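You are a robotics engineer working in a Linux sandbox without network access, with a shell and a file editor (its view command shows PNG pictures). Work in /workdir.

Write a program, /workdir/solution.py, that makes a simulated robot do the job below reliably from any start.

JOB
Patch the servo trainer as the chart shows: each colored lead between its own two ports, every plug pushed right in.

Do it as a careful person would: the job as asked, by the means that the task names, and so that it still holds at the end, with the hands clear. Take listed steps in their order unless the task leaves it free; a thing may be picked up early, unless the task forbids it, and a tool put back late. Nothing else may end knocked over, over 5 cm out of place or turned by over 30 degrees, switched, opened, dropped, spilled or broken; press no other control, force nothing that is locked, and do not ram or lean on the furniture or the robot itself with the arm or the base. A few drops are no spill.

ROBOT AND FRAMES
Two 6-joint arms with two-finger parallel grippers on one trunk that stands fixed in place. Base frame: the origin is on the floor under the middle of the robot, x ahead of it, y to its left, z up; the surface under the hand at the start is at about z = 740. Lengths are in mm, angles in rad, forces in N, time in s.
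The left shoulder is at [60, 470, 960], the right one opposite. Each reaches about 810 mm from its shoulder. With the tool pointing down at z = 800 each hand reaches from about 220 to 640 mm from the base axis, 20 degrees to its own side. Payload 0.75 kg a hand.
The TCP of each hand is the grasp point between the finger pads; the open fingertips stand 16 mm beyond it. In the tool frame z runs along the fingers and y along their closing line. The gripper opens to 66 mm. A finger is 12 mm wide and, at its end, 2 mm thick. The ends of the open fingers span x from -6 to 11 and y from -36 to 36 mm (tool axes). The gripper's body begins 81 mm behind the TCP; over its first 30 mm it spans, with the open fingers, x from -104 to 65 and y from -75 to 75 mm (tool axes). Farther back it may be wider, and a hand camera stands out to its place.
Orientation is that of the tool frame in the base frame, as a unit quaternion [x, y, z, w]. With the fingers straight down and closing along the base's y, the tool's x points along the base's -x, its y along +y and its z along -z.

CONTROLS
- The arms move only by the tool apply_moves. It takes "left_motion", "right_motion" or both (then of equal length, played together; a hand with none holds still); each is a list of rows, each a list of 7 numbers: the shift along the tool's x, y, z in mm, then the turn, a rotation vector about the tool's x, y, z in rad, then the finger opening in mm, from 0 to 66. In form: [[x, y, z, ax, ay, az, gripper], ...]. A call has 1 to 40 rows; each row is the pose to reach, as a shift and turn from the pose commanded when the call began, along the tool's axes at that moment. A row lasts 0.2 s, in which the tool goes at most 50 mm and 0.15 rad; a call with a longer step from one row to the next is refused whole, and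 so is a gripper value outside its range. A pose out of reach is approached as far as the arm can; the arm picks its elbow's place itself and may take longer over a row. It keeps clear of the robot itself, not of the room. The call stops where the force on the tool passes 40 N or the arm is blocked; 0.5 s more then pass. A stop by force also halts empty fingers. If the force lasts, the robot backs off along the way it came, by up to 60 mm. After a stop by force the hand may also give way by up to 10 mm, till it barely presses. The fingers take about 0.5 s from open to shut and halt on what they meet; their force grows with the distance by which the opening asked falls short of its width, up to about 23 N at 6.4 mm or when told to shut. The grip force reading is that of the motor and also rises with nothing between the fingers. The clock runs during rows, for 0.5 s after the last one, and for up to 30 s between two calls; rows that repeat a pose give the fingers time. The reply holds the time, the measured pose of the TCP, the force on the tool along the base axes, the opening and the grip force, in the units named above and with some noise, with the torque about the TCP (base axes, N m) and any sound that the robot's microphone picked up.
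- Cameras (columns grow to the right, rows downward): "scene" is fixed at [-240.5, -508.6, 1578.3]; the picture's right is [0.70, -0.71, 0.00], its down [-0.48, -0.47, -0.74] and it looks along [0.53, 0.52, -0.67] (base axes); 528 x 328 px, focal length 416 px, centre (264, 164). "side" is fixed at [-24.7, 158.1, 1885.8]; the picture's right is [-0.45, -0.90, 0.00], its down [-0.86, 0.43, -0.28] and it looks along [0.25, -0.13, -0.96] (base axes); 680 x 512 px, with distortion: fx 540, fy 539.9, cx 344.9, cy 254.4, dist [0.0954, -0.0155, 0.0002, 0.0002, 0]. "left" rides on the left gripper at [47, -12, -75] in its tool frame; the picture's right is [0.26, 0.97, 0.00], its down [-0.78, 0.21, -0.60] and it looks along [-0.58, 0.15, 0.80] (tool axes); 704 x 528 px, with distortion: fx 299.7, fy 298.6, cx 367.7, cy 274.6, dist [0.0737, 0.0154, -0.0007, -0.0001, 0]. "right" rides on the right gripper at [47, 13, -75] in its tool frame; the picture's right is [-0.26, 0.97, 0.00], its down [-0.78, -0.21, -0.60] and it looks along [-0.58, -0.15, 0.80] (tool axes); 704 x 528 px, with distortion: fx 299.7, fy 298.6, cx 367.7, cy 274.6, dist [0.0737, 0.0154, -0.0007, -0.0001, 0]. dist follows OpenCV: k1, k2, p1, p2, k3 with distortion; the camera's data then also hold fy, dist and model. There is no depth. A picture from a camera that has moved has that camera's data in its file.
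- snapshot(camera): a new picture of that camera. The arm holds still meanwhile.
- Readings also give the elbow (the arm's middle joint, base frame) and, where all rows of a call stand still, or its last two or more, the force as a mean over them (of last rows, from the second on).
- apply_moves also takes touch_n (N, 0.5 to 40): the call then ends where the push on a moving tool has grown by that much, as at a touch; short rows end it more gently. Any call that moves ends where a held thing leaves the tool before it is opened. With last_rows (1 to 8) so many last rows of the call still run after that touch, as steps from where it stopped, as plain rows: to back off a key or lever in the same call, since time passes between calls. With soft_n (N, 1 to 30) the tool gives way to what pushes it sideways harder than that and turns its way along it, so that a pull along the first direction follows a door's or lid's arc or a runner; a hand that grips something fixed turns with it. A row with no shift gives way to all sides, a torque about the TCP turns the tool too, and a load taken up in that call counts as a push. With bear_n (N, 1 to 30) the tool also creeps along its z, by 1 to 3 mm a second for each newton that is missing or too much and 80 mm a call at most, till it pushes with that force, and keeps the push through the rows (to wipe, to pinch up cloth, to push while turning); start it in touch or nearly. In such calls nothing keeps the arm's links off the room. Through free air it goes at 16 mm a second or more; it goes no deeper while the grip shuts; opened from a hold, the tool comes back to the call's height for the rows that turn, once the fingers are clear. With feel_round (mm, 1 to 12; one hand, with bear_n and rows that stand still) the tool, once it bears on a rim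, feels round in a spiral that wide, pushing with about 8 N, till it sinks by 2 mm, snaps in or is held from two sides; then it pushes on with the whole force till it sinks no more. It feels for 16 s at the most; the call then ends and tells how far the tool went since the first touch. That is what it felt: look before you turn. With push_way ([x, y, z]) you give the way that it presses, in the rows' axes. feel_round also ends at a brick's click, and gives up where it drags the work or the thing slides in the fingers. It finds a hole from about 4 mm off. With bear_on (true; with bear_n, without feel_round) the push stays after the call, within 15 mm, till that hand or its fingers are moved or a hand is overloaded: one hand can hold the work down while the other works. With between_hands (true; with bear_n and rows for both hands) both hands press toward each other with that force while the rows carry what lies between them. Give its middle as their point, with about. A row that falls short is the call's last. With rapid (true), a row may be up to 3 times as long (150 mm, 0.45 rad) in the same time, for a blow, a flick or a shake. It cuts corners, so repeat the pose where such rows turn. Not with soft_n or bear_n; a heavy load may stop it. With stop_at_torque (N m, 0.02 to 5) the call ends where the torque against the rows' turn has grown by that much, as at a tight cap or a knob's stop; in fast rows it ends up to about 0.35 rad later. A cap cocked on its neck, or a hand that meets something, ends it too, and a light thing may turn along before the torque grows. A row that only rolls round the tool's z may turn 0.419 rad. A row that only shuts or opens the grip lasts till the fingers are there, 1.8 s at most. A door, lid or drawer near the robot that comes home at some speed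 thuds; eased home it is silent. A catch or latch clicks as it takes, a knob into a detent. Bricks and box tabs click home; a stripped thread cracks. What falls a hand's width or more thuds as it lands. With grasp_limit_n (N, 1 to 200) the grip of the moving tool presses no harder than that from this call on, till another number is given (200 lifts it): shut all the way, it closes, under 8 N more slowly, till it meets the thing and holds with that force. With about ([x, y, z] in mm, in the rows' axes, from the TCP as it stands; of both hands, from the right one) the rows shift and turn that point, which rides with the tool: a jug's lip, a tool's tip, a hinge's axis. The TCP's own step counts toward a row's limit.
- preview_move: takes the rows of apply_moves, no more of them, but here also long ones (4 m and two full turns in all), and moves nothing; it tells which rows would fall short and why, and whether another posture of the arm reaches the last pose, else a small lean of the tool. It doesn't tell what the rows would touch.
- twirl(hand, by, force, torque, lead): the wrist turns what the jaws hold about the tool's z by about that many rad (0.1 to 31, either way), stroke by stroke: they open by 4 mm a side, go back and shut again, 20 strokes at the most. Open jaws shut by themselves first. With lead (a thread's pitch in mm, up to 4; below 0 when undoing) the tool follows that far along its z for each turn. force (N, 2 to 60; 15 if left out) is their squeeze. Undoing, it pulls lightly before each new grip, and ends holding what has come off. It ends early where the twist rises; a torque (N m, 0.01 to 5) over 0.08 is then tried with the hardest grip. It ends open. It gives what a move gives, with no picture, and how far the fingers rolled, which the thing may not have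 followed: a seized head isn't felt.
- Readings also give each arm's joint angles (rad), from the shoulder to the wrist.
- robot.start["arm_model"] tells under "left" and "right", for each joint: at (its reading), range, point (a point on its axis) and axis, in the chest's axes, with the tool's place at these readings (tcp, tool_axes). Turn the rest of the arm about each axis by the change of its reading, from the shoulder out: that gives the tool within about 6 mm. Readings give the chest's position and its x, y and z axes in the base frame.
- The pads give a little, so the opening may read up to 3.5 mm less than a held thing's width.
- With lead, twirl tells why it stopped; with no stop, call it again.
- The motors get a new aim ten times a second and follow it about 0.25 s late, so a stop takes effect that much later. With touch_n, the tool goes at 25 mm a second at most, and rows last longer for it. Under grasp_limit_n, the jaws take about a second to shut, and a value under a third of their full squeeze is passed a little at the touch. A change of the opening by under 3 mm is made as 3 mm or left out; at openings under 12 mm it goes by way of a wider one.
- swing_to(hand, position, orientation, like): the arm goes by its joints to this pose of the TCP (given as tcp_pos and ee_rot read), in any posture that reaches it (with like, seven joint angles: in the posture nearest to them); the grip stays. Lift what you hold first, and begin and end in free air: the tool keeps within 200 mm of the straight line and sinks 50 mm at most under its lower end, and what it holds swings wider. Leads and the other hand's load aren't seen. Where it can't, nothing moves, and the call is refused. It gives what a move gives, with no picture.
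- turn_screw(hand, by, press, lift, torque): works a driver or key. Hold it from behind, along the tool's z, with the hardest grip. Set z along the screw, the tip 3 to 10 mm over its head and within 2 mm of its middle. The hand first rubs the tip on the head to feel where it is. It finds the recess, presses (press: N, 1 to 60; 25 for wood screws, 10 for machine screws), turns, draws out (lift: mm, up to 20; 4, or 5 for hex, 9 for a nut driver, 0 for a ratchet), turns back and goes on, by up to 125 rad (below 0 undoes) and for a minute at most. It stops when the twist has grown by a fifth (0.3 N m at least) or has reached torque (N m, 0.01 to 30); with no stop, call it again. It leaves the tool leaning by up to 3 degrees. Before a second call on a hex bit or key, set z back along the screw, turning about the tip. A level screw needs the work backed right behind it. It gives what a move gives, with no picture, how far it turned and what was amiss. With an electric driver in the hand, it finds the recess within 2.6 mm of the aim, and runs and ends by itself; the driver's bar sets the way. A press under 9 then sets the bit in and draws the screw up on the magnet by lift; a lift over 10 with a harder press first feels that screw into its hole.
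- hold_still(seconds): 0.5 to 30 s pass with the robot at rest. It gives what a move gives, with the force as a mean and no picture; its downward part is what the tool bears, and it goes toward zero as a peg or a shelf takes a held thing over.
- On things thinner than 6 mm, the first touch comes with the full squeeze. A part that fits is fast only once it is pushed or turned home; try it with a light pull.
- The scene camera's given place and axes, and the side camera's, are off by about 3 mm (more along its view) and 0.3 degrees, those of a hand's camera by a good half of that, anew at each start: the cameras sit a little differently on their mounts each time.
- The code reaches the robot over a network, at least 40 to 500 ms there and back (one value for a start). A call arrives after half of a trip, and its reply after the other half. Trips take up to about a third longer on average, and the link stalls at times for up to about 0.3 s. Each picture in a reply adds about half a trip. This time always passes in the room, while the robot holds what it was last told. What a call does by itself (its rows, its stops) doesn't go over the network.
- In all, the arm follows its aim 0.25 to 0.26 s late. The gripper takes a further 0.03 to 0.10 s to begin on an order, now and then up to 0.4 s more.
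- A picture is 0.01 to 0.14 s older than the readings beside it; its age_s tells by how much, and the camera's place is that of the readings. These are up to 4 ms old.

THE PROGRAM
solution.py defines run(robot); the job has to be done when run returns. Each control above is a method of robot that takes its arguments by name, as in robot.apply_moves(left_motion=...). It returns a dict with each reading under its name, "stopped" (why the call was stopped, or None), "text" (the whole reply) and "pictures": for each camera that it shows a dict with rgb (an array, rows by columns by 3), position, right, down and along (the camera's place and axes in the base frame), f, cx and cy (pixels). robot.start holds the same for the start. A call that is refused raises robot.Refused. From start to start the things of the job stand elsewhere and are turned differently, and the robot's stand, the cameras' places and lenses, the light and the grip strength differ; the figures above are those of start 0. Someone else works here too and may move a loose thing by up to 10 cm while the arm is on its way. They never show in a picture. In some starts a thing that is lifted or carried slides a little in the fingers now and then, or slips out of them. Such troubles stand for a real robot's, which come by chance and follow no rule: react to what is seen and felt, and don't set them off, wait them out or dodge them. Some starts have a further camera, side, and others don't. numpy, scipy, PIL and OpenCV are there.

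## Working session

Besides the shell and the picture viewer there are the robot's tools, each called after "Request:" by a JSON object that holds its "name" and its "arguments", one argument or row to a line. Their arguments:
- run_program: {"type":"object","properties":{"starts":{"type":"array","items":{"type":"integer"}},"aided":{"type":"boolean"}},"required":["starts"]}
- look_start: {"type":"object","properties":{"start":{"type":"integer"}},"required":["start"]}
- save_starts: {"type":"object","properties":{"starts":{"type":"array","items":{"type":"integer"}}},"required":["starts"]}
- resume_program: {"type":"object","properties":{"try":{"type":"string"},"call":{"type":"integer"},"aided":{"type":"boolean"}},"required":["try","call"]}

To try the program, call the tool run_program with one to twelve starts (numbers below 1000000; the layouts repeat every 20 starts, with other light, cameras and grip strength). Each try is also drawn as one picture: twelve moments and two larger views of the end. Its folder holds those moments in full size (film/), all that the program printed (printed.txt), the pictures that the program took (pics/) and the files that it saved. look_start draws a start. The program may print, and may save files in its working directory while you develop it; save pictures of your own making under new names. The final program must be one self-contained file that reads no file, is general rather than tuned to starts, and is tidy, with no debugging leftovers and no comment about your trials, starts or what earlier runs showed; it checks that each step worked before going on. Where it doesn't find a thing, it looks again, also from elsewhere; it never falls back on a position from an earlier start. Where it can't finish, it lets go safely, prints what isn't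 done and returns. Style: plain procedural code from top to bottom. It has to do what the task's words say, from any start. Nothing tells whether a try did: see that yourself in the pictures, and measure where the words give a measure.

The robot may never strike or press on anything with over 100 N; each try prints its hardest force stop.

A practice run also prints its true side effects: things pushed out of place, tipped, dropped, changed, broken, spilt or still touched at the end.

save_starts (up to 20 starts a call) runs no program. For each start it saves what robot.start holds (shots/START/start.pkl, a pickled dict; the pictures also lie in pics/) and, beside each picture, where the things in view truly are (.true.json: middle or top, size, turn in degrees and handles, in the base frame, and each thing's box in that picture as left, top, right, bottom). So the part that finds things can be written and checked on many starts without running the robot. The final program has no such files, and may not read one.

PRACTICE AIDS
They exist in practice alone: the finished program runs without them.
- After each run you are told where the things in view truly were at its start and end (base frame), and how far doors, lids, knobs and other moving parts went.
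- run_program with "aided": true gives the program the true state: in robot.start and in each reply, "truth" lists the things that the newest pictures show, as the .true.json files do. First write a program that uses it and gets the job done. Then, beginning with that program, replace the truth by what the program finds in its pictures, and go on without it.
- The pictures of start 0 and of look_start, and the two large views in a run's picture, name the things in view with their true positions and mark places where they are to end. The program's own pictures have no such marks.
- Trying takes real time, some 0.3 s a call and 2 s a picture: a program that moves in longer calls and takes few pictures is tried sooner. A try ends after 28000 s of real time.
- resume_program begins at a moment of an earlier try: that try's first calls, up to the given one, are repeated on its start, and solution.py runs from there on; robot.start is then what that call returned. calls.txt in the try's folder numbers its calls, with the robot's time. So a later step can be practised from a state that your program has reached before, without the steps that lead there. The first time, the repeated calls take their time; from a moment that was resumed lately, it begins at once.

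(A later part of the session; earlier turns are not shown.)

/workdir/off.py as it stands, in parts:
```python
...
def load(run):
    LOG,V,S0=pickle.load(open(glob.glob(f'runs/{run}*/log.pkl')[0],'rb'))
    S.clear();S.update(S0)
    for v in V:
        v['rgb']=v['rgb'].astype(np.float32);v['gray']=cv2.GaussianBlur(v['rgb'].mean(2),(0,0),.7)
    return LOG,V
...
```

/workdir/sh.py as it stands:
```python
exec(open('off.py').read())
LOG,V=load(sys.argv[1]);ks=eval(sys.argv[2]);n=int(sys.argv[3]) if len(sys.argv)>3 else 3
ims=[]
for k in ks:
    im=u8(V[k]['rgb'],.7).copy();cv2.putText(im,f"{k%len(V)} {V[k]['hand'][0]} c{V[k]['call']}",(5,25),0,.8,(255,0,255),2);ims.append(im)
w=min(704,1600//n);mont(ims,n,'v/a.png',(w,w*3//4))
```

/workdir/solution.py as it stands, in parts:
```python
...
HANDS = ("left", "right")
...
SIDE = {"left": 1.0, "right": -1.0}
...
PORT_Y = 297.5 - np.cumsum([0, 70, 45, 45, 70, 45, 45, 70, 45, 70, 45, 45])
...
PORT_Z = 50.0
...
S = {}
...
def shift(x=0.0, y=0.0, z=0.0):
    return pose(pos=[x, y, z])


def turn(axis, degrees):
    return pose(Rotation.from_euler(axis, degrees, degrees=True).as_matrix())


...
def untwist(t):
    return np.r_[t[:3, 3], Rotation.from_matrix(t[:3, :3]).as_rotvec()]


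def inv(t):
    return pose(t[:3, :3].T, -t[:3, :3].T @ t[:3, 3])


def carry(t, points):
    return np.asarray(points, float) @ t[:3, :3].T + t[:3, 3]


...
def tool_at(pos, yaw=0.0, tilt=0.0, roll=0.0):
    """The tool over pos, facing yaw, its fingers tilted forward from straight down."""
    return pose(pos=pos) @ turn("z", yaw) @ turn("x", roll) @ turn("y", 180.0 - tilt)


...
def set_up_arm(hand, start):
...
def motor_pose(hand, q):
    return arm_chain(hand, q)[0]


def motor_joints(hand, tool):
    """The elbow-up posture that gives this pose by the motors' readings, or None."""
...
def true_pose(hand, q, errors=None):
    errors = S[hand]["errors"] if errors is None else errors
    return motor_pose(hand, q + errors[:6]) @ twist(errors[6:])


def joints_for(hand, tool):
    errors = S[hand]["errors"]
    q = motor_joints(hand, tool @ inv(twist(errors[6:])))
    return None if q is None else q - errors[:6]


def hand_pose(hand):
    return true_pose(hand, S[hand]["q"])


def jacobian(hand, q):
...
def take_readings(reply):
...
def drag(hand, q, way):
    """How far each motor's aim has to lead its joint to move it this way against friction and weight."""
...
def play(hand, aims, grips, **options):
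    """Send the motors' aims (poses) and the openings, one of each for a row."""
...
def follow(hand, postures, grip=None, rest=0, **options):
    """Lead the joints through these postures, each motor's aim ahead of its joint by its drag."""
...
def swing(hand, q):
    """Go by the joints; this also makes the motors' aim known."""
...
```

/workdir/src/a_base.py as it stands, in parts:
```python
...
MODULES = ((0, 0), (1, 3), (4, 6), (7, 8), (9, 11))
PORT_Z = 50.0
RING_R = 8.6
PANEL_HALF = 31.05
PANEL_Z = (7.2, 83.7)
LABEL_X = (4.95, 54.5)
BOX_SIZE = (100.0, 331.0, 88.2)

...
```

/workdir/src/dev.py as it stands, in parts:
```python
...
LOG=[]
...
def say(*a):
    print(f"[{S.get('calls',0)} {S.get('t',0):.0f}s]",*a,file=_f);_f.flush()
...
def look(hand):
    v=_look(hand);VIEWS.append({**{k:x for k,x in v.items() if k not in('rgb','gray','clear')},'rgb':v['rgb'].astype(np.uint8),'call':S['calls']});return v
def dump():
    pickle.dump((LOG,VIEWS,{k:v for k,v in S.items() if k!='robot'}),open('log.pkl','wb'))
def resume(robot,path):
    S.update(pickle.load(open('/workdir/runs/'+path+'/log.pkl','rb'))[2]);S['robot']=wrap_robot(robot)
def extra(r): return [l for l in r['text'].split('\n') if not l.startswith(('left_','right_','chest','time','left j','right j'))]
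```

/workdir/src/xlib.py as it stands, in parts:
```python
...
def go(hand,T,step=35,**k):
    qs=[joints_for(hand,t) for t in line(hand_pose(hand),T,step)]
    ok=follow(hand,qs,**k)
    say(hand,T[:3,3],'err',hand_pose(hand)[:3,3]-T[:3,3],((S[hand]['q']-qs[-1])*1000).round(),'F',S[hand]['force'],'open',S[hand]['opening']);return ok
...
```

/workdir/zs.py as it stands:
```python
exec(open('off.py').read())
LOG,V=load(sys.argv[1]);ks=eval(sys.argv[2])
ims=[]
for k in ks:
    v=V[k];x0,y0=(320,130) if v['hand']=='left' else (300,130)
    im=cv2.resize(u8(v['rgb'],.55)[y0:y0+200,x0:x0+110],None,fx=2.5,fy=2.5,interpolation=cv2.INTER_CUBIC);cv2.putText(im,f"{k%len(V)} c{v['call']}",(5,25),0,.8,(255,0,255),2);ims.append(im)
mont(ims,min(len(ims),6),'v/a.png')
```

View /workdir/v/a.png

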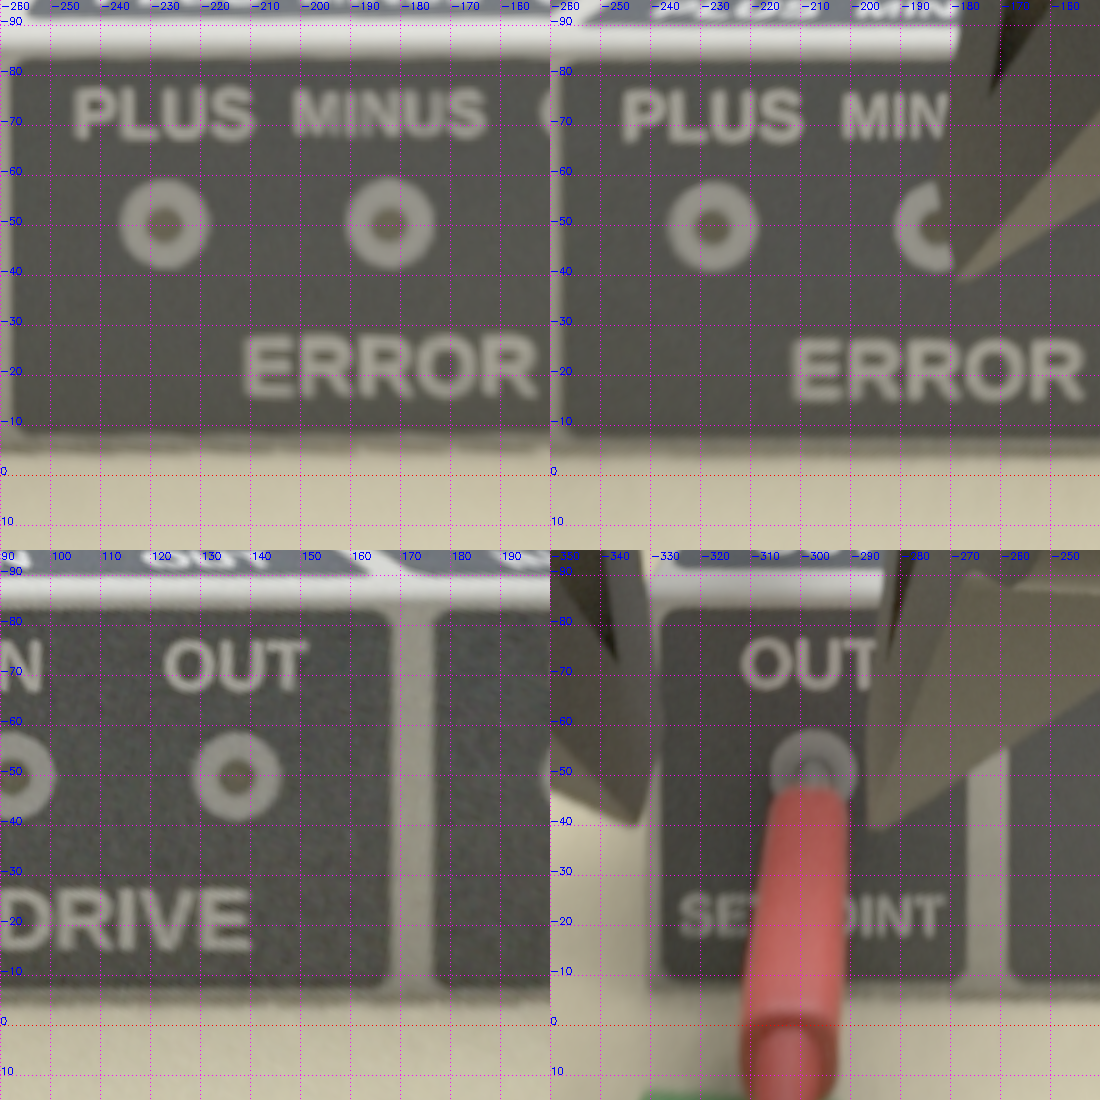

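```bash
cd /workdir && cat > src/x3.py <<'E'
STIFF=np.array([170,230,300,70,210,30.])*1000
def run(robot):
    try:
        resume(robot,'007_start3');h='left'
        port=S['trainer']@shift(0,PORT_Y[0],PORT_Z)
        def rep(d):
            P=inv(port)@hand_pose(h)@S['held'];r=LOG[-1][2]
            say(d,'tip',carry(P,[47,0,0]),'ang',np.degrees(untwist(P)[3:]),'F',S[h]['force'],r[h+'_moment'],'open',S[h]['opening'],((motor_joints(h,S[h]['aim'])-S[h]['q'])*1000).round(),extra(r));return carry(P,[47,0,0])[0]
        def at(d):return joints_for(h,port@shift(-47+d,0,0)@inv(S['held']))
        go('right',tool_at([420,110,850],90,25),rest=1)
        go(h,true_pose(h,at(-14))@shift(0,0,-25),step=10)
        go(h,true_pose(h,at(-14)),step=5,rest=1);look(h)
        play(h,[S[h]['aim']]*6,[8]*6);rep(0);look(h)
        for d in (-11,-8,-5):
            follow(h,[at(d)],rest=1);x=rep(d)
        look('right')
        for F in (10,20,26,30,34,38):
            q=at(x);T=true_pose(h,q);f=port[:3,0]*F;arm=carry(T@S['held'],[0,0,0])-T[:3,3]
            off=jacobian(h,q).T@np.r_[f,np.cross(arm,f)]/STIFF
            aim=motor_pose(h,q+drag(h,q,np.sign(at(25)-at(20)))+off)
            ok=play(h,[aim]*4,[8]*4);x=rep(F);look(h)
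            if not ok:break
        look('right')
        swing(h,at(-14)) if S[h]['lost'] else follow(h,[at(-14)],rest=1)
        play(h,[S[h]['aim']]*4,[26]*4);rep(0);look(h)
        go(h,shift(-30,0,50)@hand_pose(h),step=10,rest=1);look(h);look('right')
    finally: dump()
E
cat src/[a-e]_*.py src/dev.py src/xlib.py src/x3.py > solution.py; tail -1 runs/007*/calls.txt
```

```text
85 96.1 s snapshot
```

Request:
{"name": "resume_program", "arguments": {
  "try": "007_start3",
  "call": 85
}}

```text
start 3: the program crashed; ended at 96 s after 0 calls; force stops 0; side effects: none; picture: runs/008_start3/film.png
truly, at the start (base frame, mm): red lead middle [257.0, 199.0, 743.0]; red plug middle [262.0, 352.0, 747.0], turned 169.0 degrees; red plug middle [251.0, 46.0, 747.0], turned 7.0 degrees; yellow lead middle [311.0, -271.0, 743.0]; yellow plug middle [314.0, -118.0, 747.0], turned 169.0 degrees; yellow plug middle [309.0, -424.0, 747.0], turned 169.0 degrees; blue lead middle [249.0, -258.0, 743.0]; blue plug middle [256.0, -105.0, 747.0], turned 170.0 degrees; blue plug middle [249.0, -411.0, 747.0], turned 7.0 degrees; black lead middle [340.0, 252.0, 743.0]; black plug middle [343.0, 404.0, 747.0], turned 5.0 degrees; black plug middle [327.0, 99.0, 747.0], turned 169.0 degrees; green lead middle [477.0, 15.0, 743.0]; green plug middle [492.0, 278.0, 747.0], turned 167.0 degrees; green plug middle [465.0, -247.0, 747.0], turned 168.0 degrees; orange lead middle [413.0, -38.0, 743.0]
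truly, at the end (base frame, mm): red lead middle [372.0, 204.0, 762.0]; red plug middle [502.0, 258.0, 787.0], turned -53.0 degrees; red plug middle [273.0, 91.0, 747.0], turned 140.0 degrees; yellow lead middle [311.0, -271.0, 743.0]; yellow plug middle [314.0, -118.0, 747.0], turned 169.0 degrees; yellow plug middle [309.0, -424.0, 747.0], turned 169.0 degrees; blue lead middle [249.0, -258.0, 743.0]; blue plug middle [256.0, -105.0, 747.0], turned 170.0 degrees; blue plug middle [249.0, -411.0, 747.0], turned 7.0 degrees; black lead middle [339.0, 252.0, 743.0]; black plug middle [343.0, 405.0, 747.0], turned 6.0 degrees; black plug middle [327.0, 99.0, 747.0], turned 168.0 degrees; green lead middle [477.0, 15.0, 743.0]; green plug middle [492.0, 278.0, 747.0], turned 167.0 degrees; green plug middle [465.0, -247.0, 747.0], turned 168.0 degrees; orange lead middle [413.0, -38.0, 743.0]
Traceback (most recent call last):
  File "solution.py", line 811, in run
    go('right',tool_at([420,110,850],90,25),rest=1)
    ~~^^^^^^^^^^^^^^^^^^^^^^^^^^^^^^^^^^^^^^^^^^^^^
  File "solution.py", line 783, in go
    ok=follow(hand,qs,**k)
  File "solution.py", line 274, in follow
    arm["way"] = np.where(np.abs(q - before) > 7e-4, np.sign(q - before), arm["way"])
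                                 ~~^~~~~~~~
TypeError: unsupported operand type(s) for -: 'NoneType' and 'float'
```

```bash
cd /workdir && cat runs/008*/log.txt | cut -c1-260; python sh.py 008 '[1,2,5,-5,-4,-1]'
```

```text
Traceback (most recent call last):
  File "/workdir/sh.py", line 5, in <module>
    im=u8(V[k]['rgb'],.7).copy();cv2.putText(im,f"{k%len(V)} {V[k]['hand'][0]} c{V[k]['call']}",(5,25),0,.8,(255,0,255),2);ims.append(im)
          ~^^^
IndexError: list index out of range
```

View /workdir/v/a.png

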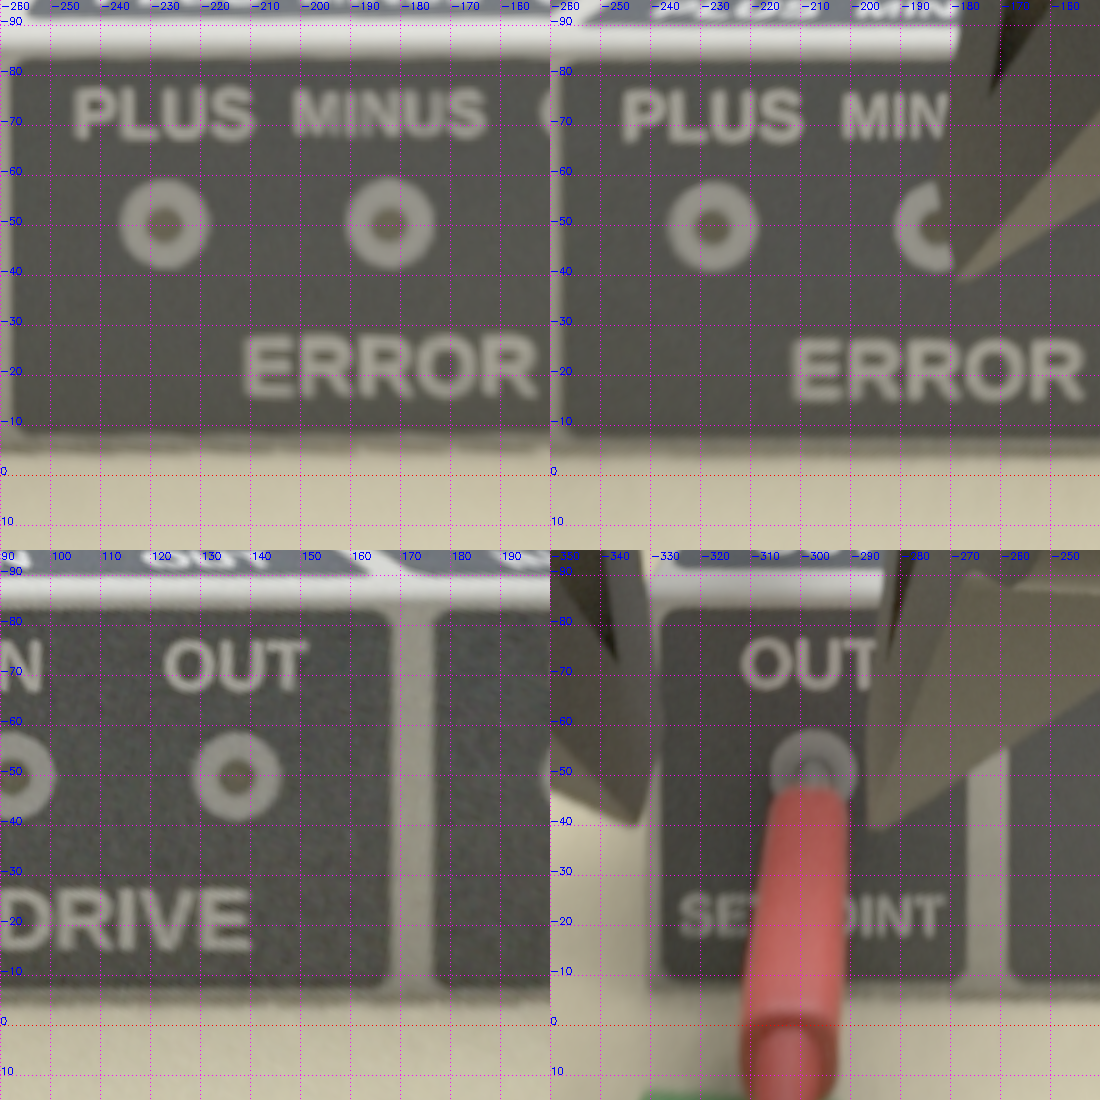

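```bash
cd /workdir && sed -i "s/tool_at(\[420,110,850\],90,25)/tool_at([400,70,850],70,35)/" src/x3.py && cat src/[a-e]_*.py src/dev.py src/xlib.py src/x3.py > solution.py && python -c "
exec(open('off.py').read());load('007');print(joints_for('right',tool_at([400,70,850],70,35)))"
```

```text
[ 0.93  0.77  1.23  0.33  0.56 -0.5 ]
```

Request:
{"name": "resume_program", "arguments": {
  "try": "007_start3",
  "call": 85
}}

```text
start 3: the program ran to its end; ended at 121 s after 29 calls; force stops 0; side effects: none; picture: runs/009_start3/film.png
truly, at the start (base frame, mm): red lead middle [257.0, 199.0, 743.0]; red plug middle [262.0, 352.0, 747.0], turned 169.0 degrees; red plug middle [251.0, 46.0, 747.0], turned 7.0 degrees; yellow lead middle [311.0, -271.0, 743.0]; yellow plug middle [314.0, -118.0, 747.0], turned 169.0 degrees; yellow plug middle [309.0, -424.0, 747.0], turned 169.0 degrees; blue lead middle [249.0, -258.0, 743.0]; blue plug middle [256.0, -105.0, 747.0], turned 170.0 degrees; blue plug middle [249.0, -411.0, 747.0], turned 7.0 degrees; black lead middle [340.0, 252.0, 743.0]; black plug middle [343.0, 404.0, 747.0], turned 5.0 degrees; black plug middle [327.0, 99.0, 747.0], turned 169.0 degrees; green lead middle [477.0, 15.0, 743.0]; green plug middle [492.0, 278.0, 747.0], turned 167.0 degrees; green plug middle [465.0, -247.0, 747.0], turned 168.0 degrees; orange lead middle [413.0, -38.0, 743.0]
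truly, at the end (base frame, mm): red lead middle [379.0, 207.0, 763.0]; red plug middle [511.0, 258.0, 787.0], turned -91.0 degrees; red plug middle [276.0, 97.0, 747.0], turned 140.0 degrees; yellow lead middle [311.0, -271.0, 743.0]; yellow plug middle [314.0, -118.0, 747.0], turned 169.0 degrees; yellow plug middle [309.0, -424.0, 747.0], turned 169.0 degrees; blue lead middle [249.0, -258.0, 743.0]; blue plug middle [256.0, -105.0, 747.0], turned 170.0 degrees; blue plug middle [249.0, -411.0, 747.0], turned 7.0 degrees; black lead middle [339.0, 252.0, 743.0]; black plug middle [343.0, 405.0, 747.0], turned 6.0 degrees; black plug middle [327.0, 99.0, 747.0], turned 163.0 degrees; green lead middle [477.0, 15.0, 743.0]; green plug middle [492.0, 278.0, 747.0], turned 167.0 degrees; green plug middle [465.0, -247.0, 747.0], turned 168.0 degrees; orange lead middle [413.0, -38.0, 743.0]
```

```bash
cd /workdir && cat runs/009*/log.txt | cut -c1-260; python sh.py 009 '[1,2,5,-5,-4,-1]'
```

```text
[86 98s] right [400.  70. 850.] err [ 1.3 -2.3 -2.7] [-3.  3.  1. -8.  4.  2.] F [ -8.  -11.4   0.3] open 66.0
[87 99s] left [442.2 259.8 826.2] err [-0.5  0.4 -0.3] [ 0.  0. -0.  1.  3.  2.] F [ 2.1 -0.8  3.1] open 25.8
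[88 101s] left [452.3 259.9 803.3] err [-0.8 -0.1 -0.9] [  5.   3.   1. -18.   5.  21.] F [-6.3  4.5  4.2] open 25.8
[90 103s] 0 tip [-14.1  -0.7  -1.2] ang [0.2 0.  0.2] F [-6.1  3.9  2. ] [0.1, 0.04, 0.02] open 7.6 [-5. -8. -7.  3. -8. -8.] []
[92 104s] -11 tip [-12.1  -0.2  -1.5] ang [ 0.1  0.3 -0. ] F [-7.1  4.6  3.1] [0.15, 0.04, 0.02] open 7.6 [ -2.  -5. -10.  -4.  -6.   3.] []
[93 105s] -8 tip [-9.4 -0.7 -2. ] ang [-0.1  0.3  0.1] F [-8.6  5.1  2.5] [-0.09, -0.09, -0.07] open 7.8 [ -3.  -6. -11.  -4.  -4.  -0.] []
[94 106s] -5 tip [-7.9  0.3 -2.5] ang [ 0.5  0.3 -0.1] F [-8.7  5.3  2.6] [-0.24, -0.05, -0.08] open 8.1 [ -6.  -5. -15.   4.  -1. -10.] []
[96 108s] 10 tip [-6.2  1.  -1.9] ang [0.3 0.3 0.2] F [-10.9   2.4   0.5] [0.03, 0.09, -0.02] open 8.3 [-11. -18. -11. -13. -10.   6.] []
[98 109s] 20 tip [-5.6  0.9 -1.1] ang [0.2 0.2 0.1] F [-23.8   3.9   2.2] [-0.02, 0.29, 0.05] open 8.3 [-26. -19. -29. -18. -11.  -0.] []
[100 111s] 26 tip [-4.7  0.9 -0.9] ang [0.3 0.2 0.2] F [-29.8   3.8   1.4] [-0.1, 0.38, 0.11] open 8.3 [-34. -24. -34. -23. -16.  -1.] []
[102 112s] 30 tip [-2.8  0.6 -0.7] ang [0.2 0.1 0.1] F [-31.7   3.5  -3.1] [-0.06, 0.29, -0.09] open 8.3 [-38. -27. -36. -28. -16.   0.] []
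[104 114s] 34 tip [-0.6  1.  -0.5] ang [ 0.3 -0.   0. ] F [-33.4   3.7  -0.6] [0.25, 0.72, 0.3] open 8.3 [-44. -29. -42. -26. -18.  -3.] []
[106 115s] 38 tip [ 2.7  0.8 -0.8] ang [ 0.5  0.  -0.1] F [-32.8   0.7  -3.6] [0.35, 0.67, 0.1] open 8.3 [-48. -35. -41. -31. -22.   2.] []
[109 117s] STOP stopped in row 3 (left hand): the held thing left the tool; the commanded pose is now the measured one ["left joints allow a turn about the tool's z of: [4.014, -1.92]", 'stopped in row 3 (left hand): the held thing left the tool; the commanded
[110 119s] 0 tip [-12.8   2.3   0.2] ang [ 0.2 -0.1  0.2] F [-0.8  1.9 -0.4] [-0.21, -0.06, -0.04] open 25.5 [ 0. -0.  1. -3. -4.  4.] []
[112 121s] left [423.3 261.9 853.6] err [ 2.9 -1.   7.8] [ -6. -16.  -5.  15.  -1. -14.] F [ 7.6 -5.2 -4.9] open 25.5
```

View /workdir/v/a.png

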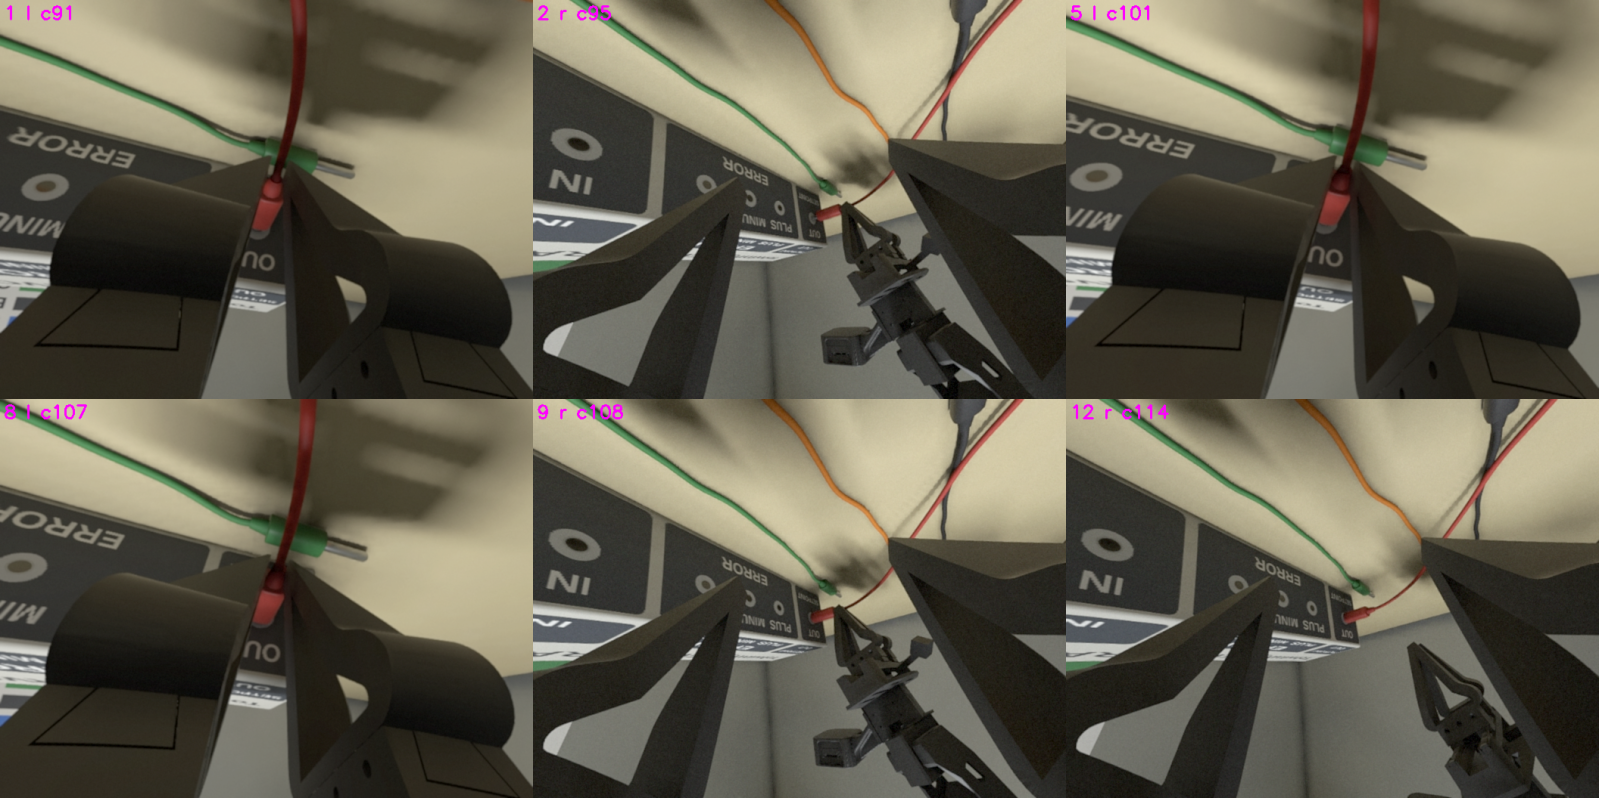

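```bash
cd /workdir && sed -i 's/^PORT_Z = 50.0/PORT_Z = 47.0/; s/^PANEL_Z = (7.2, 83.7)/PANEL_Z = (4.2, 80.7)/; s/^BOX_SIZE = (100.0, 331.0, 88.2)/BOX_SIZE = (100.0, 331.0, 85.2)/' src/a_base.py && cat > t15.py <<'E'
import json,pickle,numpy as np,glob
T=pickle.load(open('trainers.pkl','rb'));L={}
for n in range(20):
    t=T[n][1][:3,3];fx=470 if t[0]<495 else 520;fy=round((t[1]-10)/50)*50+10
    th={}
    for f in glob.glob(f'shots/{n}/pics/*.true.json'):
        for x in json.load(open(f))['things']: th[(x['name'],tuple(x['centre']))]=x
    o=f'{n:2d} {fx} {fy:4d} ';L[n]={'face':(fx,fy)}
    for c in ('red','black','blue','yellow','green'):
        P=sorted([x['centre'] for k,x in th.items() if k[0]==c+' plug'],key=lambda p:-p[1]);L[n][c]=P
        o+=c[:3]+' '+' '.join(f'({p[0]-fx:.0f},{p[1]-fy:.0f})' for p in P)+' '
    for k,x in th.items():
        if k[0]=='orange lead':
            C=np.array(x['corners']);C=C[np.argsort(-C[:,1])][[0,-1]];L[n]['orange']=C;o+='ora '+' '.join(f'({p[0]-fx:.0f},{p[1]-fy:.0f})' for p in C)
    print(o)
pickle.dump(L,open('layouts.pkl','wb'))
E
python t15.py
```

```text
 0 470   60 red (-234,457) (-256,152) bla (-172,427) (-201,122) blu (-184,-84) (-153,-389) yel (-62,-177) (-84,-482) gre (-76,145) (-36,-380) ora (-96,315) (-100,-341)
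 1 520   60 red (-268,420) (-273,114) bla (-176,469) (-67,183) blu (-266,-128) (-224,-431) yel (-207,-125) (-158,-427) gre (-142,200) (-70,-317) ora (-4,337) (-115,-306)
 2 520   60 red (-247,448) (-237,142) bla (-204,295) (-253,-7) blu (-261,-117) (-234,-422) yel (-186,-82) (-180,-388) gre (-165,321) (-179,-205) ora (-67,374) (-47,-282)
 3 520  -40 red (-258,392) (-269,86) bla (-177,444) (-193,139) blu (-264,-65) (-271,-371) yel (-206,-78) (-211,-384) gre (-28,318) (-55,-207) ora (-123,329) (-93,-326)
 4 520   60 red (-267,359) (-249,53) bla (-151,388) (-140,83) blu (-205,-13) (-243,-317) yel (-131,-69) (-197,-367) gre (-47,120) (-74,-405) ora (-29,336) (-32,-320)
 5 470  -40 red (-257,353) (-251,47) bla (-184,377) (-193,71) blu (-217,-21) (-246,-325) yel (-54,-212) (-146,-503) gre (-48,134) (-148,-382) ora (-95,455) (-127,-200)
 6 520   10 red (-252,340) (-245,34) bla (-149,444) (-188,141) blu (-231,-59) (-225,-365) yel (-189,-160) (-137,-461) gre (-135,138) (-67,-383) ora (-72,405) (-12,-248)
 7 470  110 red (-272,319) (-236,15) bla (-188,404) (-195,98) blu (-269,-91) (-245,-396) yel (-70,-192) (-156,-486) gre (-155,220) (-156,-306) ora (-75,376) (-49,-279)
 8 520   60 red (-251,374) (-246,68) bla (-127,463) (-73,162) blu (-226,-154) (-236,-460) yel (-47,-171) (-141,-462) gre (-155,252) (-57,-264) ora (-111,335) (-171,-317)
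 9 520   10 red (-264,409) (-245,103) bla (-28,302) (-200,106) blu (-178,-110) (-161,-415) yel (-83,-157) (-74,-463) gre (-106,238) (-16,-277) ora (-151,371) (-122,-284)
10 520   10 red (-268,380) (-272,74) bla (-188,386) (-199,81) blu (-182,-150) (-180,-456) yel (-193,-39) (-212,-344) gre (-42,370) (-81,-155) ora (-24,434) (-40,-222)
11 520   60 red (-273,289) (-274,-17) bla (-223,419) (-189,115) blu (-229,-18) (-250,-323) yel (-198,-109) (-153,-412) gre (-85,203) (-36,-321) ora (-141,262) (-98,-393)
12 520   10 red (-155,486) (-234,191) bla (-114,496) (-130,194) blu (-267,-59) (-232,-363) yel (-188,-110) (-149,-414) gre (-49,343) (-138,-176) ora (-54,373) (-13,-281)
13 520  110 red (-274,418) (-269,112) bla (-216,337) (-132,43) blu (-274,-97) (-253,-402) yel (-207,-121) (-160,-424) gre (-56,240) (-48,-282) ora (-20,270) (-82,-382)
14 470  -40 red (-253,351) (-240,46) bla (-187,366) (-193,60) blu (-240,-92) (-223,-397) yel (-186,-141) (-168,-447) gre (-148,320) (-152,-206) ora (-64,369) (-32,-286)
15 470  -40 red (-255,440) (-245,134) bla (-177,412) (-138,109) blu (-229,-37) (-246,-342) yel (-193,-68) (-170,-373) gre (-76,300) (-34,-211) ora (-6,423) (-90,-227)
16 520   10 red (-265,418) (-258,112) bla (-186,419) (-134,118) blu (-248,-24) (-269,-329) yel (-200,-33) (-212,-338) gre (-14,154) (-28,-371) ora (-150,302) (-152,-353)
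17 520   10 red (-243,382) (-232,76) bla (-175,338) (-82,51) blu (-268,-114) (-235,-418) yel (-202,-153) (-157,-456) gre (-72,271) (-86,-255) ora (-133,336) (-142,-314)
18 520   10 red (-249,439) (-259,133) bla (-206,376) (-187,71) blu (-257,-57) (-250,-363) yel (-258,36) (-208,-266) gre (-47,177) (-52,-349) ora (-6,433) (-32,-223)
19 520   10 red (-269,357) (-257,52) bla (-221,435) (-213,129) blu (-184,-61) (-233,-363) yel (-77,-152) (-159,-447) gre (-32,293) (-155,-216) ora (-122,438) (-36,-209)
```

```bash
cd /workdir && cat > src/x3.py <<'E'
STIFF=np.array([170,230,300,70,210,30.])*1000
def run(robot):
    try:
        resume(robot,'005_start3');h='left';S['held'][1,3]=0;S['trainer'][2,3]+=3
        port=S['trainer']@shift(0,PORT_Y[0],PORT_Z)
        def rep(d):
            P=inv(port)@hand_pose(h)@S['held'];r=LOG[-1][2]
            say(d,'tip',carry(P,[47,0,0]),'F',S[h]['force'],'open',S[h]['opening'],extra(r));return carry(P,[47,0,0])[0]
        def at(d,y=0,z=0,p=0):return joints_for(h,port@shift(d,y,z)@turn('y',p)@shift(-47,0,0)@inv(S['held']))
        for y,z,p in ((2,0,0),(3.5,0,0),(-3,0,0),(0,2,0),(0,3,0),(0,4.5,0),(0,-1.5,0),(0,-3,0),(0,0,8)):
            follow(h,[at(-14,y,z,p)]);follow(h,[at(d,y,z,p) for d in (-11,-8,-5,-2)],rest=1);rep((y,z,p))
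            follow(h,[at(d,y,z,p) for d in (0,2,4,6)],rest=2);rep('in');look(h)
            follow(h,[at(d,y,z,p) for d in (0,-5)])
        follow(h,[at(-14,3,3)]);follow(h,[at(d,3,3) for d in (-11,-8,-5,-2)],rest=1);rep('feel')
        way=(S[h]['aim'][:3,:3].T@port[:3,0]).tolist()
        take_readings(S['robot'].apply_moves(left_motion=[[0,0,0,0,0,0,0]]*5,bear_n=12,feel_round=6,push_way=way));rep('felt');look(h)
        for hh,pos,yaw in (('right',[0,-100,756],90),('right',[0,-350,756],-90)):
          for x,roll in ((250,0),(230,0),(215,0),(215,15),(198,15),(198,25),(198,35),(188,35)):
            T=tool_at([x,pos[1],pos[2]],yaw,0,0)@np.eye(4);T=tool_at([x,pos[1],pos[2]],yaw,20,roll*np.sign(yaw));q=joints_for(hh,T);A=motor_pose(hh,q)
            rows=[untwist(inv(S[hh]['aim'])@t).tolist()+[24] for t in (shift(60,0,150)@A,shift(0,0,60)@A,A)]
            r=S['robot'].preview_move(**{hh+'_motion':rows});say(pos,x,roll,T[:3,2],q,r['text'][:300].replace('\n',' '))
    finally: dump()
E
cat src/[a-e]_*.py src/dev.py src/xlib.py src/x3.py > solution.py
```

```text
(no output)
```

Request:
{"name": "resume_program", "arguments": {
  "try": "005_start3",
  "call": 59
}}

```text
start 3: the program ran to its end; ended at 145 s after 65 calls; force stops 0; side effects: patch red a is still touched; picture: runs/010_start3/film.png
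truly, at the start (base frame, mm): red lead middle [257.0, 199.0, 743.0]; red plug middle [262.0, 352.0, 747.0], turned 169.0 degrees; red plug middle [251.0, 46.0, 747.0], turned 7.0 degrees; yellow lead middle [311.0, -271.0, 743.0]; yellow plug middle [314.0, -118.0, 747.0], turned 169.0 degrees; yellow plug middle [309.0, -424.0, 747.0], turned 169.0 degrees; blue lead middle [249.0, -258.0, 743.0]; blue plug middle [256.0, -105.0, 747.0], turned 170.0 degrees; blue plug middle [249.0, -411.0, 747.0], turned 7.0 degrees; black lead middle [340.0, 252.0, 743.0]; black plug middle [343.0, 404.0, 747.0], turned 5.0 degrees; black plug middle [327.0, 99.0, 747.0], turned 169.0 degrees; green lead middle [477.0, 15.0, 743.0]; green plug middle [492.0, 278.0, 747.0], turned 167.0 degrees; green plug middle [465.0, -247.0, 747.0], turned 168.0 degrees; orange lead middle [413.0, -38.0, 743.0]
truly, at the end (base frame, mm): red lead middle [354.0, 205.0, 757.0]; red plug middle [484.0, 254.0, 793.0], turned 9.0 degrees; red plug middle [264.0, 89.0, 747.0], turned 148.0 degrees; yellow lead middle [311.0, -271.0, 743.0]; yellow plug middle [314.0, -118.0, 747.0], turned 169.0 degrees; yellow plug middle [309.0, -424.0, 747.0], turned 169.0 degrees; blue lead middle [249.0, -258.0, 743.0]; blue plug middle [256.0, -105.0, 747.0], turned 170.0 degrees; blue plug middle [249.0, -411.0, 747.0], turned 7.0 degrees; black lead middle [339.0, 252.0, 743.0]; black plug middle [343.0, 404.0, 747.0], turned 6.0 degrees; black plug middle [327.0, 99.0, 747.0], turned 168.0 degrees; green lead middle [477.0, 15.0, 743.0]; green plug middle [492.0, 278.0, 747.0], turned 167.0 degrees; green plug middle [465.0, -247.0, 747.0], turned 168.0 degrees; orange lead middle [413.0, -38.0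, 743.0]
```

```bash
cd /workdir && grep -v STOP runs/010*/log.txt | cut -c1-420; python zs.py 010 'range(10)'
```

```text
[61 78s] (2, 0, 0) tip [-2.6  1.9 -1. ] F [-7.5  4.9  1. ] open 12.9 []
[62 80s] in tip [ 4.4  0.  -0.3] F [-5.8  2.2  3.6] open 12.9 []
[66 84s] (3.5, 0, 0) tip [-3.5  3.2 -0.6] F [-7.6  4.5  2.2] open 12.9 []
[67 85s] in tip [ 1.1  3.1 -2.4] F [-15.    5.7   5.8] open 12.9 []
[71 89s] (-3, 0, 0) tip [-3.6 -3.2 -0.3] F [-7.3  3.7  1.5] open 12.9 []
[72 91s] in tip [ 1.  -3.6 -3. ] F [-16.1   6.4   5.1] open 12.9 []
[76 94s] (0, 2, 0) tip [-3.1  0.1  0.9] F [-7.6  5.7  1.7] open 12.9 []
[77 96s] in tip [ 3.4  0.  -1. ] F [-9.   4.5  0.5] open 12.9 []
[81 100s] (0, 3, 0) tip [-2.8 -0.1  1.7] F [-8.   5.1  1.8] open 12.9 []
[82 101s] in tip [ 2.4 -0.2 -0.4] F [-9.6  4.8  2.4] open 12.9 []
[86 105s] (0, 4.5, 0) tip [-3.3  0.1  3.7] F [-8.7  3.6  2.4] open 12.9 []
[87 107s] in tip [ 1.9 -0.4  0.1] F [-11.2   4.6   1.3] open 12.9 []
[91 110s] (0, -1.5, 0) tip [-3.2  0.2 -2.6] F [-8.5  4.5  2.1] open 12.9 []
[92 112s] in tip [ 2.6  0.2 -3.5] F [-13.6   5.9   4.8] open 12.9 []
[96 116s] (0, -3, 0) tip [-3.5  0.1 -3.9] F [-6.9  4.7  2.3] open 12.9 []
[97 117s] in tip [ 1.9 -0.6 -4.9] F [-13.9   6.7   6. ] open 12.9 []
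[101 121s] (0, 0, 8) tip [-2.5 -0.3 -0.7] F [-7.1  4.9  1.8] open 12.9 []
[102 122s] in tip [ 3.2 -0.6 -3.6] F [-10.1   4.3   0.8] open 12.9 []
[106 126s] feel tip [-3.   3.7  2.2] F [-8.3  3.8  2.1] open 12.9 []
[107 144s] felt tip [ 9.  -2.4  2.3] F [-17.2   5.1   4.9] open 13.1 ['the left tool went since the first touch: [8.2, -6.3, 4.6]']
[109 144s] [0, -100, 756] 250 0 [ 0.   0.3 -0.9] [ 1.   0.5  2.1  0.7  0.3 -1.2] every row is in reach
[110 144s] [0, -100, 756] 230 0 [ 0.   0.3 -0.9] [ 1.   0.5  2.1  0.7  0.3 -1.1] right hand would fall short: row 3 (row 3: the arm would meet the robot's body; short by 20.0 mm and 0.0 rad; no clear posture reaches the last pose from here; it does with the tool turned by [-0.175, 0.175, 0.07] rad about the base axes)
[111 144s] [0, -100, 756] 215 0 [ 0.   0.3 -0.9] [ 1.1  0.5  2.2  0.7  0.3 -1.1] right hand would fall short: row 2, 3 (row 2: the arm would meet the robot's body; short by 8.0 mm and 0.0 rad; no clear posture reaches the last pose from here; it does with the tool turned by [-0.367, 0.349, 0.122] rad about the base axes)
[112 144s] [0, -100, 756] 215 15 [-0.2  0.3 -0.9] [ 0.9  0.5  2.1  0.9  0.5 -1.3] right hand would fall short: row 3 (row 3: the arm would meet the robot's body; short by 46.0 mm and 0.0 rad; no clear posture reaches the last pose from here; it does with the tool turned by [-0.262, 0.0, 0.07] rad about the base axes)
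[113 144s] [0, -100, 756] 198 15 [-0.2  0.3 -0.9] [ 1.   0.5  2.1  0.9  0.5 -1.3] right hand would fall short: row 2, 3 (row 2: the arm would meet the robot's body; short by 18.0 mm and 0.0 rad; no clear posture reaches the last pose from here)
[114 144s] [0, -100, 756] 198 25 [-0.4  0.3 -0.9] [ 0.9  0.6  2.   1.   0.7 -1.3] right hand would fall short: row 2, 3 (row 2: the arm would meet the robot's body; short by 16.0 mm and 0.0 rad; no clear posture reaches the last pose from here)
[115 144s] [0, -100, 756] 198 35 [-0.5  0.3 -0.8] [ 0.9  0.6  1.9  1.   0.9 -1.3] right hand would fall short: row 2, 3 (row 2: the arm would meet the robot's body; short by 15.0 mm and 0.0 rad; no clear posture reaches the last pose from here)
[116 144s] [0, -100, 756] 188 35 [-0.5  0.3 -0.8] [ 0.9  0.6  2.   1.   0.9 -1.4] right hand would fall short: row 2, 3 (row 2: the arm would meet the robot's body; short by 23.0 mm and 0.0 rad; no clear posture reaches the last pose from here)
[117 144s] [0, -350, 756] 250 0 [ 0.  -0.3 -0.9] [ 0.8  0.3  2.4 -0.3  0.6  2.7] right hand would fall short: row 3 (row 3: the arm would meet the robot's body; short by 16.0 mm and 0.0 rad; no clear posture reaches the last pose from here; it does with the tool turned by [0.0, 0.244, -0.087] rad about the base axes)
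[118 144s] [0, -350, 756] 230 0 [ 0.  -0.3 -0.9] [ 0.8  0.3  2.5 -0.3  0.6  2.7] right hand would fall short: row 2, 3 (row 2: the arm would meet the robot's body; short by 8.0 mm and 0.0 rad; no clear posture reaches the last pose from here; it does with the tool turned by [0.0, 0.489, -0.175] rad about the base axes)
[119 144s] [0, -350, 756] 215 0 [ 0.  -0.3 -0.9] [ 0.9  0.3  2.5 -0.3  0.6  2.7] right hand would fall short: row 2, 3 (row 2: the arm would meet the robot's body; short by 23.0 mm and 0.0 rad; no clear posture reaches the last pose from here)
[120 144s] [0, -350, 756] 215 15 [-0.2 -0.3 -0.9] [ 0.7  0.4  2.4 -0.1  0.8  2.3] right hand would fall short: row 2, 3 (row 2: the arm would meet the robot's body; short by 16.0 mm and 0.0 rad; no clear posture reaches the last pose from here)
[121 144s] [0, -350, 756] 198 15 [-0.2 -0.3 -0.9] [ 0.8  0.4  2.4 -0.   0.8  2.3] right hand would fall short: row 2, 3 (row 2: the arm would meet the robot's body; short by 36.0 mm and 0.0 rad; no clear posture reaches the last pose from here)
[122 144s] [0, -350, 756] 198 25 [-0.4 -0.3 -0.9] [0.7 0.4 2.4 0.1 0.9 2.2] right hand would fall short: row 2, 3 (row 2: the arm would meet the robot's body; short by 27.0 mm and 0.0 rad; no clear posture reaches the last pose from here)
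[123 144s] [0, -350, 756] 198 35 [-0.5 -0.3 -0.8] [0.6 0.5 2.3 0.1 1.  2. ] right hand would fall short: row 2, 3 (row 2: the arm would meet the robot's body; short by 19.0 mm and 0.0 rad; no clear posture reaches the last pose from here)
[124 144s] [0, -350, 756] 188 35 [-0.5 -0.3 -0.8] [0.6 0.5 2.3 0.1 1.  2. ] right hand would fall short: row 2, 3 (row 2: the arm would meet the robot's body; short by 19.0 mm and 0.0 rad; no clear posture reaches the last pose from here)
```

View /workdir/v/a.png

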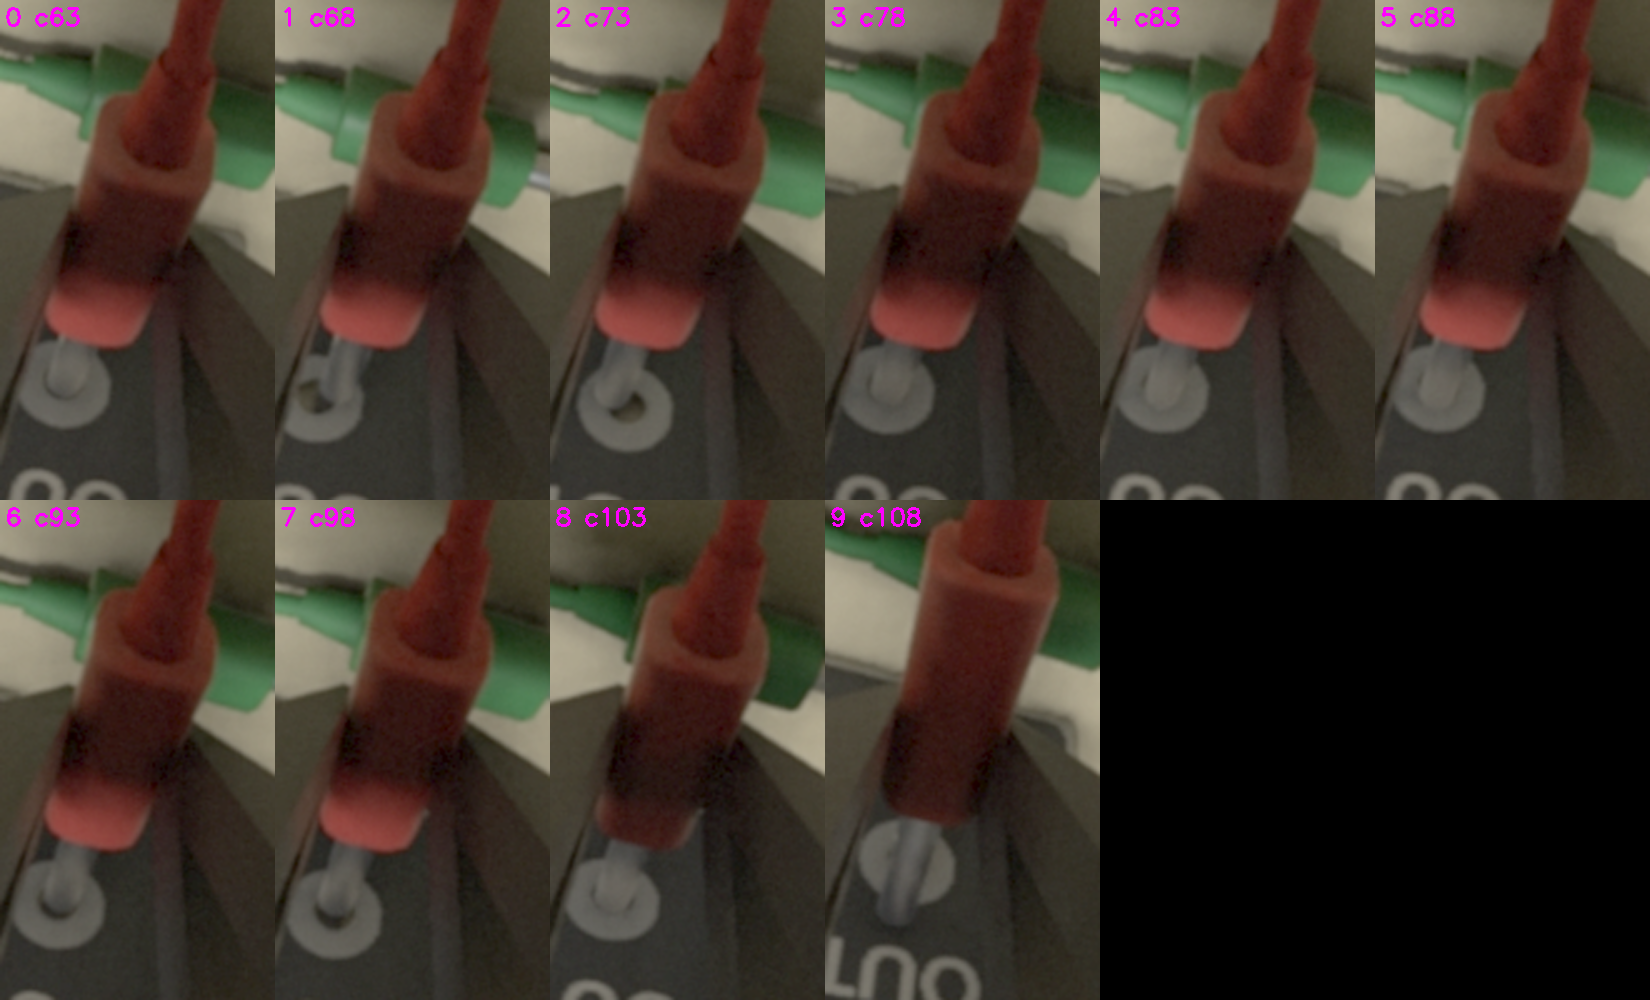

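```bash
cd /workdir && cat > src/x4.py <<'E'
import re
def run(robot):
    S['robot']=robot
    for h in HANDS: set_up_arm(h,robot.start)
    take_readings(robot.start)
    for h in HANDS: swing(h,joints_for(h,tool_at([300,SIDE[h]*350,1020],0,20)))
    h='left';R=[]
    def probe(y,z,yaw,tilt,roll,g,tag):
        T=tool_at([320,y,z],yaw,tilt,roll)
        if motor_joints(h,T) is None:return
        rows=[untwist(inv(S[h]['aim'])@t).tolist()+[g] for t in (tool_at([320,y,930],yaw/2,tilt,roll),shift(0,0,100)@T,T,shift(-170,0,0)@T)]
        t=robot.preview_move(left_motion=rows)['text'];m=re.search(r'row 4: (.*?); short by ([\d.]+)',t)
        x=150+float(m.group(2)) if m else None;R.append((y,z,yaw,tilt,roll,g,tag,x,t))
        say(tag,y,z,yaw,tilt,roll,g,x,'' if m and 'body' in m.group(1) else t[:150])
    probe(100,756,-90,0,-25,22,'open');probe(100,756,-90,0,-25,66,'open')
    play(h,[S[h]['aim']]*5,[22]*5)
    probe(100,756,-90,0,-25,66,'half')
    for y,yaw in ((60,-90),(380,90),(380,-90)):
        for tilt in (0,20):
            for roll in (0,10,20,35):
                probe(y,756,yaw,tilt,roll*np.sign(yaw),22,'half')
    for y in (60,380):
        for z in (756,800,830,860,900):probe(y,z,0,0,0,22,'z')
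        for yaw,tilt in ((0,-20),(0,25),(-135,25),(-150,35),(-60,0)):probe(y,756,yaw,tilt,0,22,'yaw')
    pickle.dump(R,open('probe.pkl','wb'))
E
cat src/[a-e]_*.py src/dev.py src/xlib.py src/x4.py > solution.py
```

```text
(no output)
```

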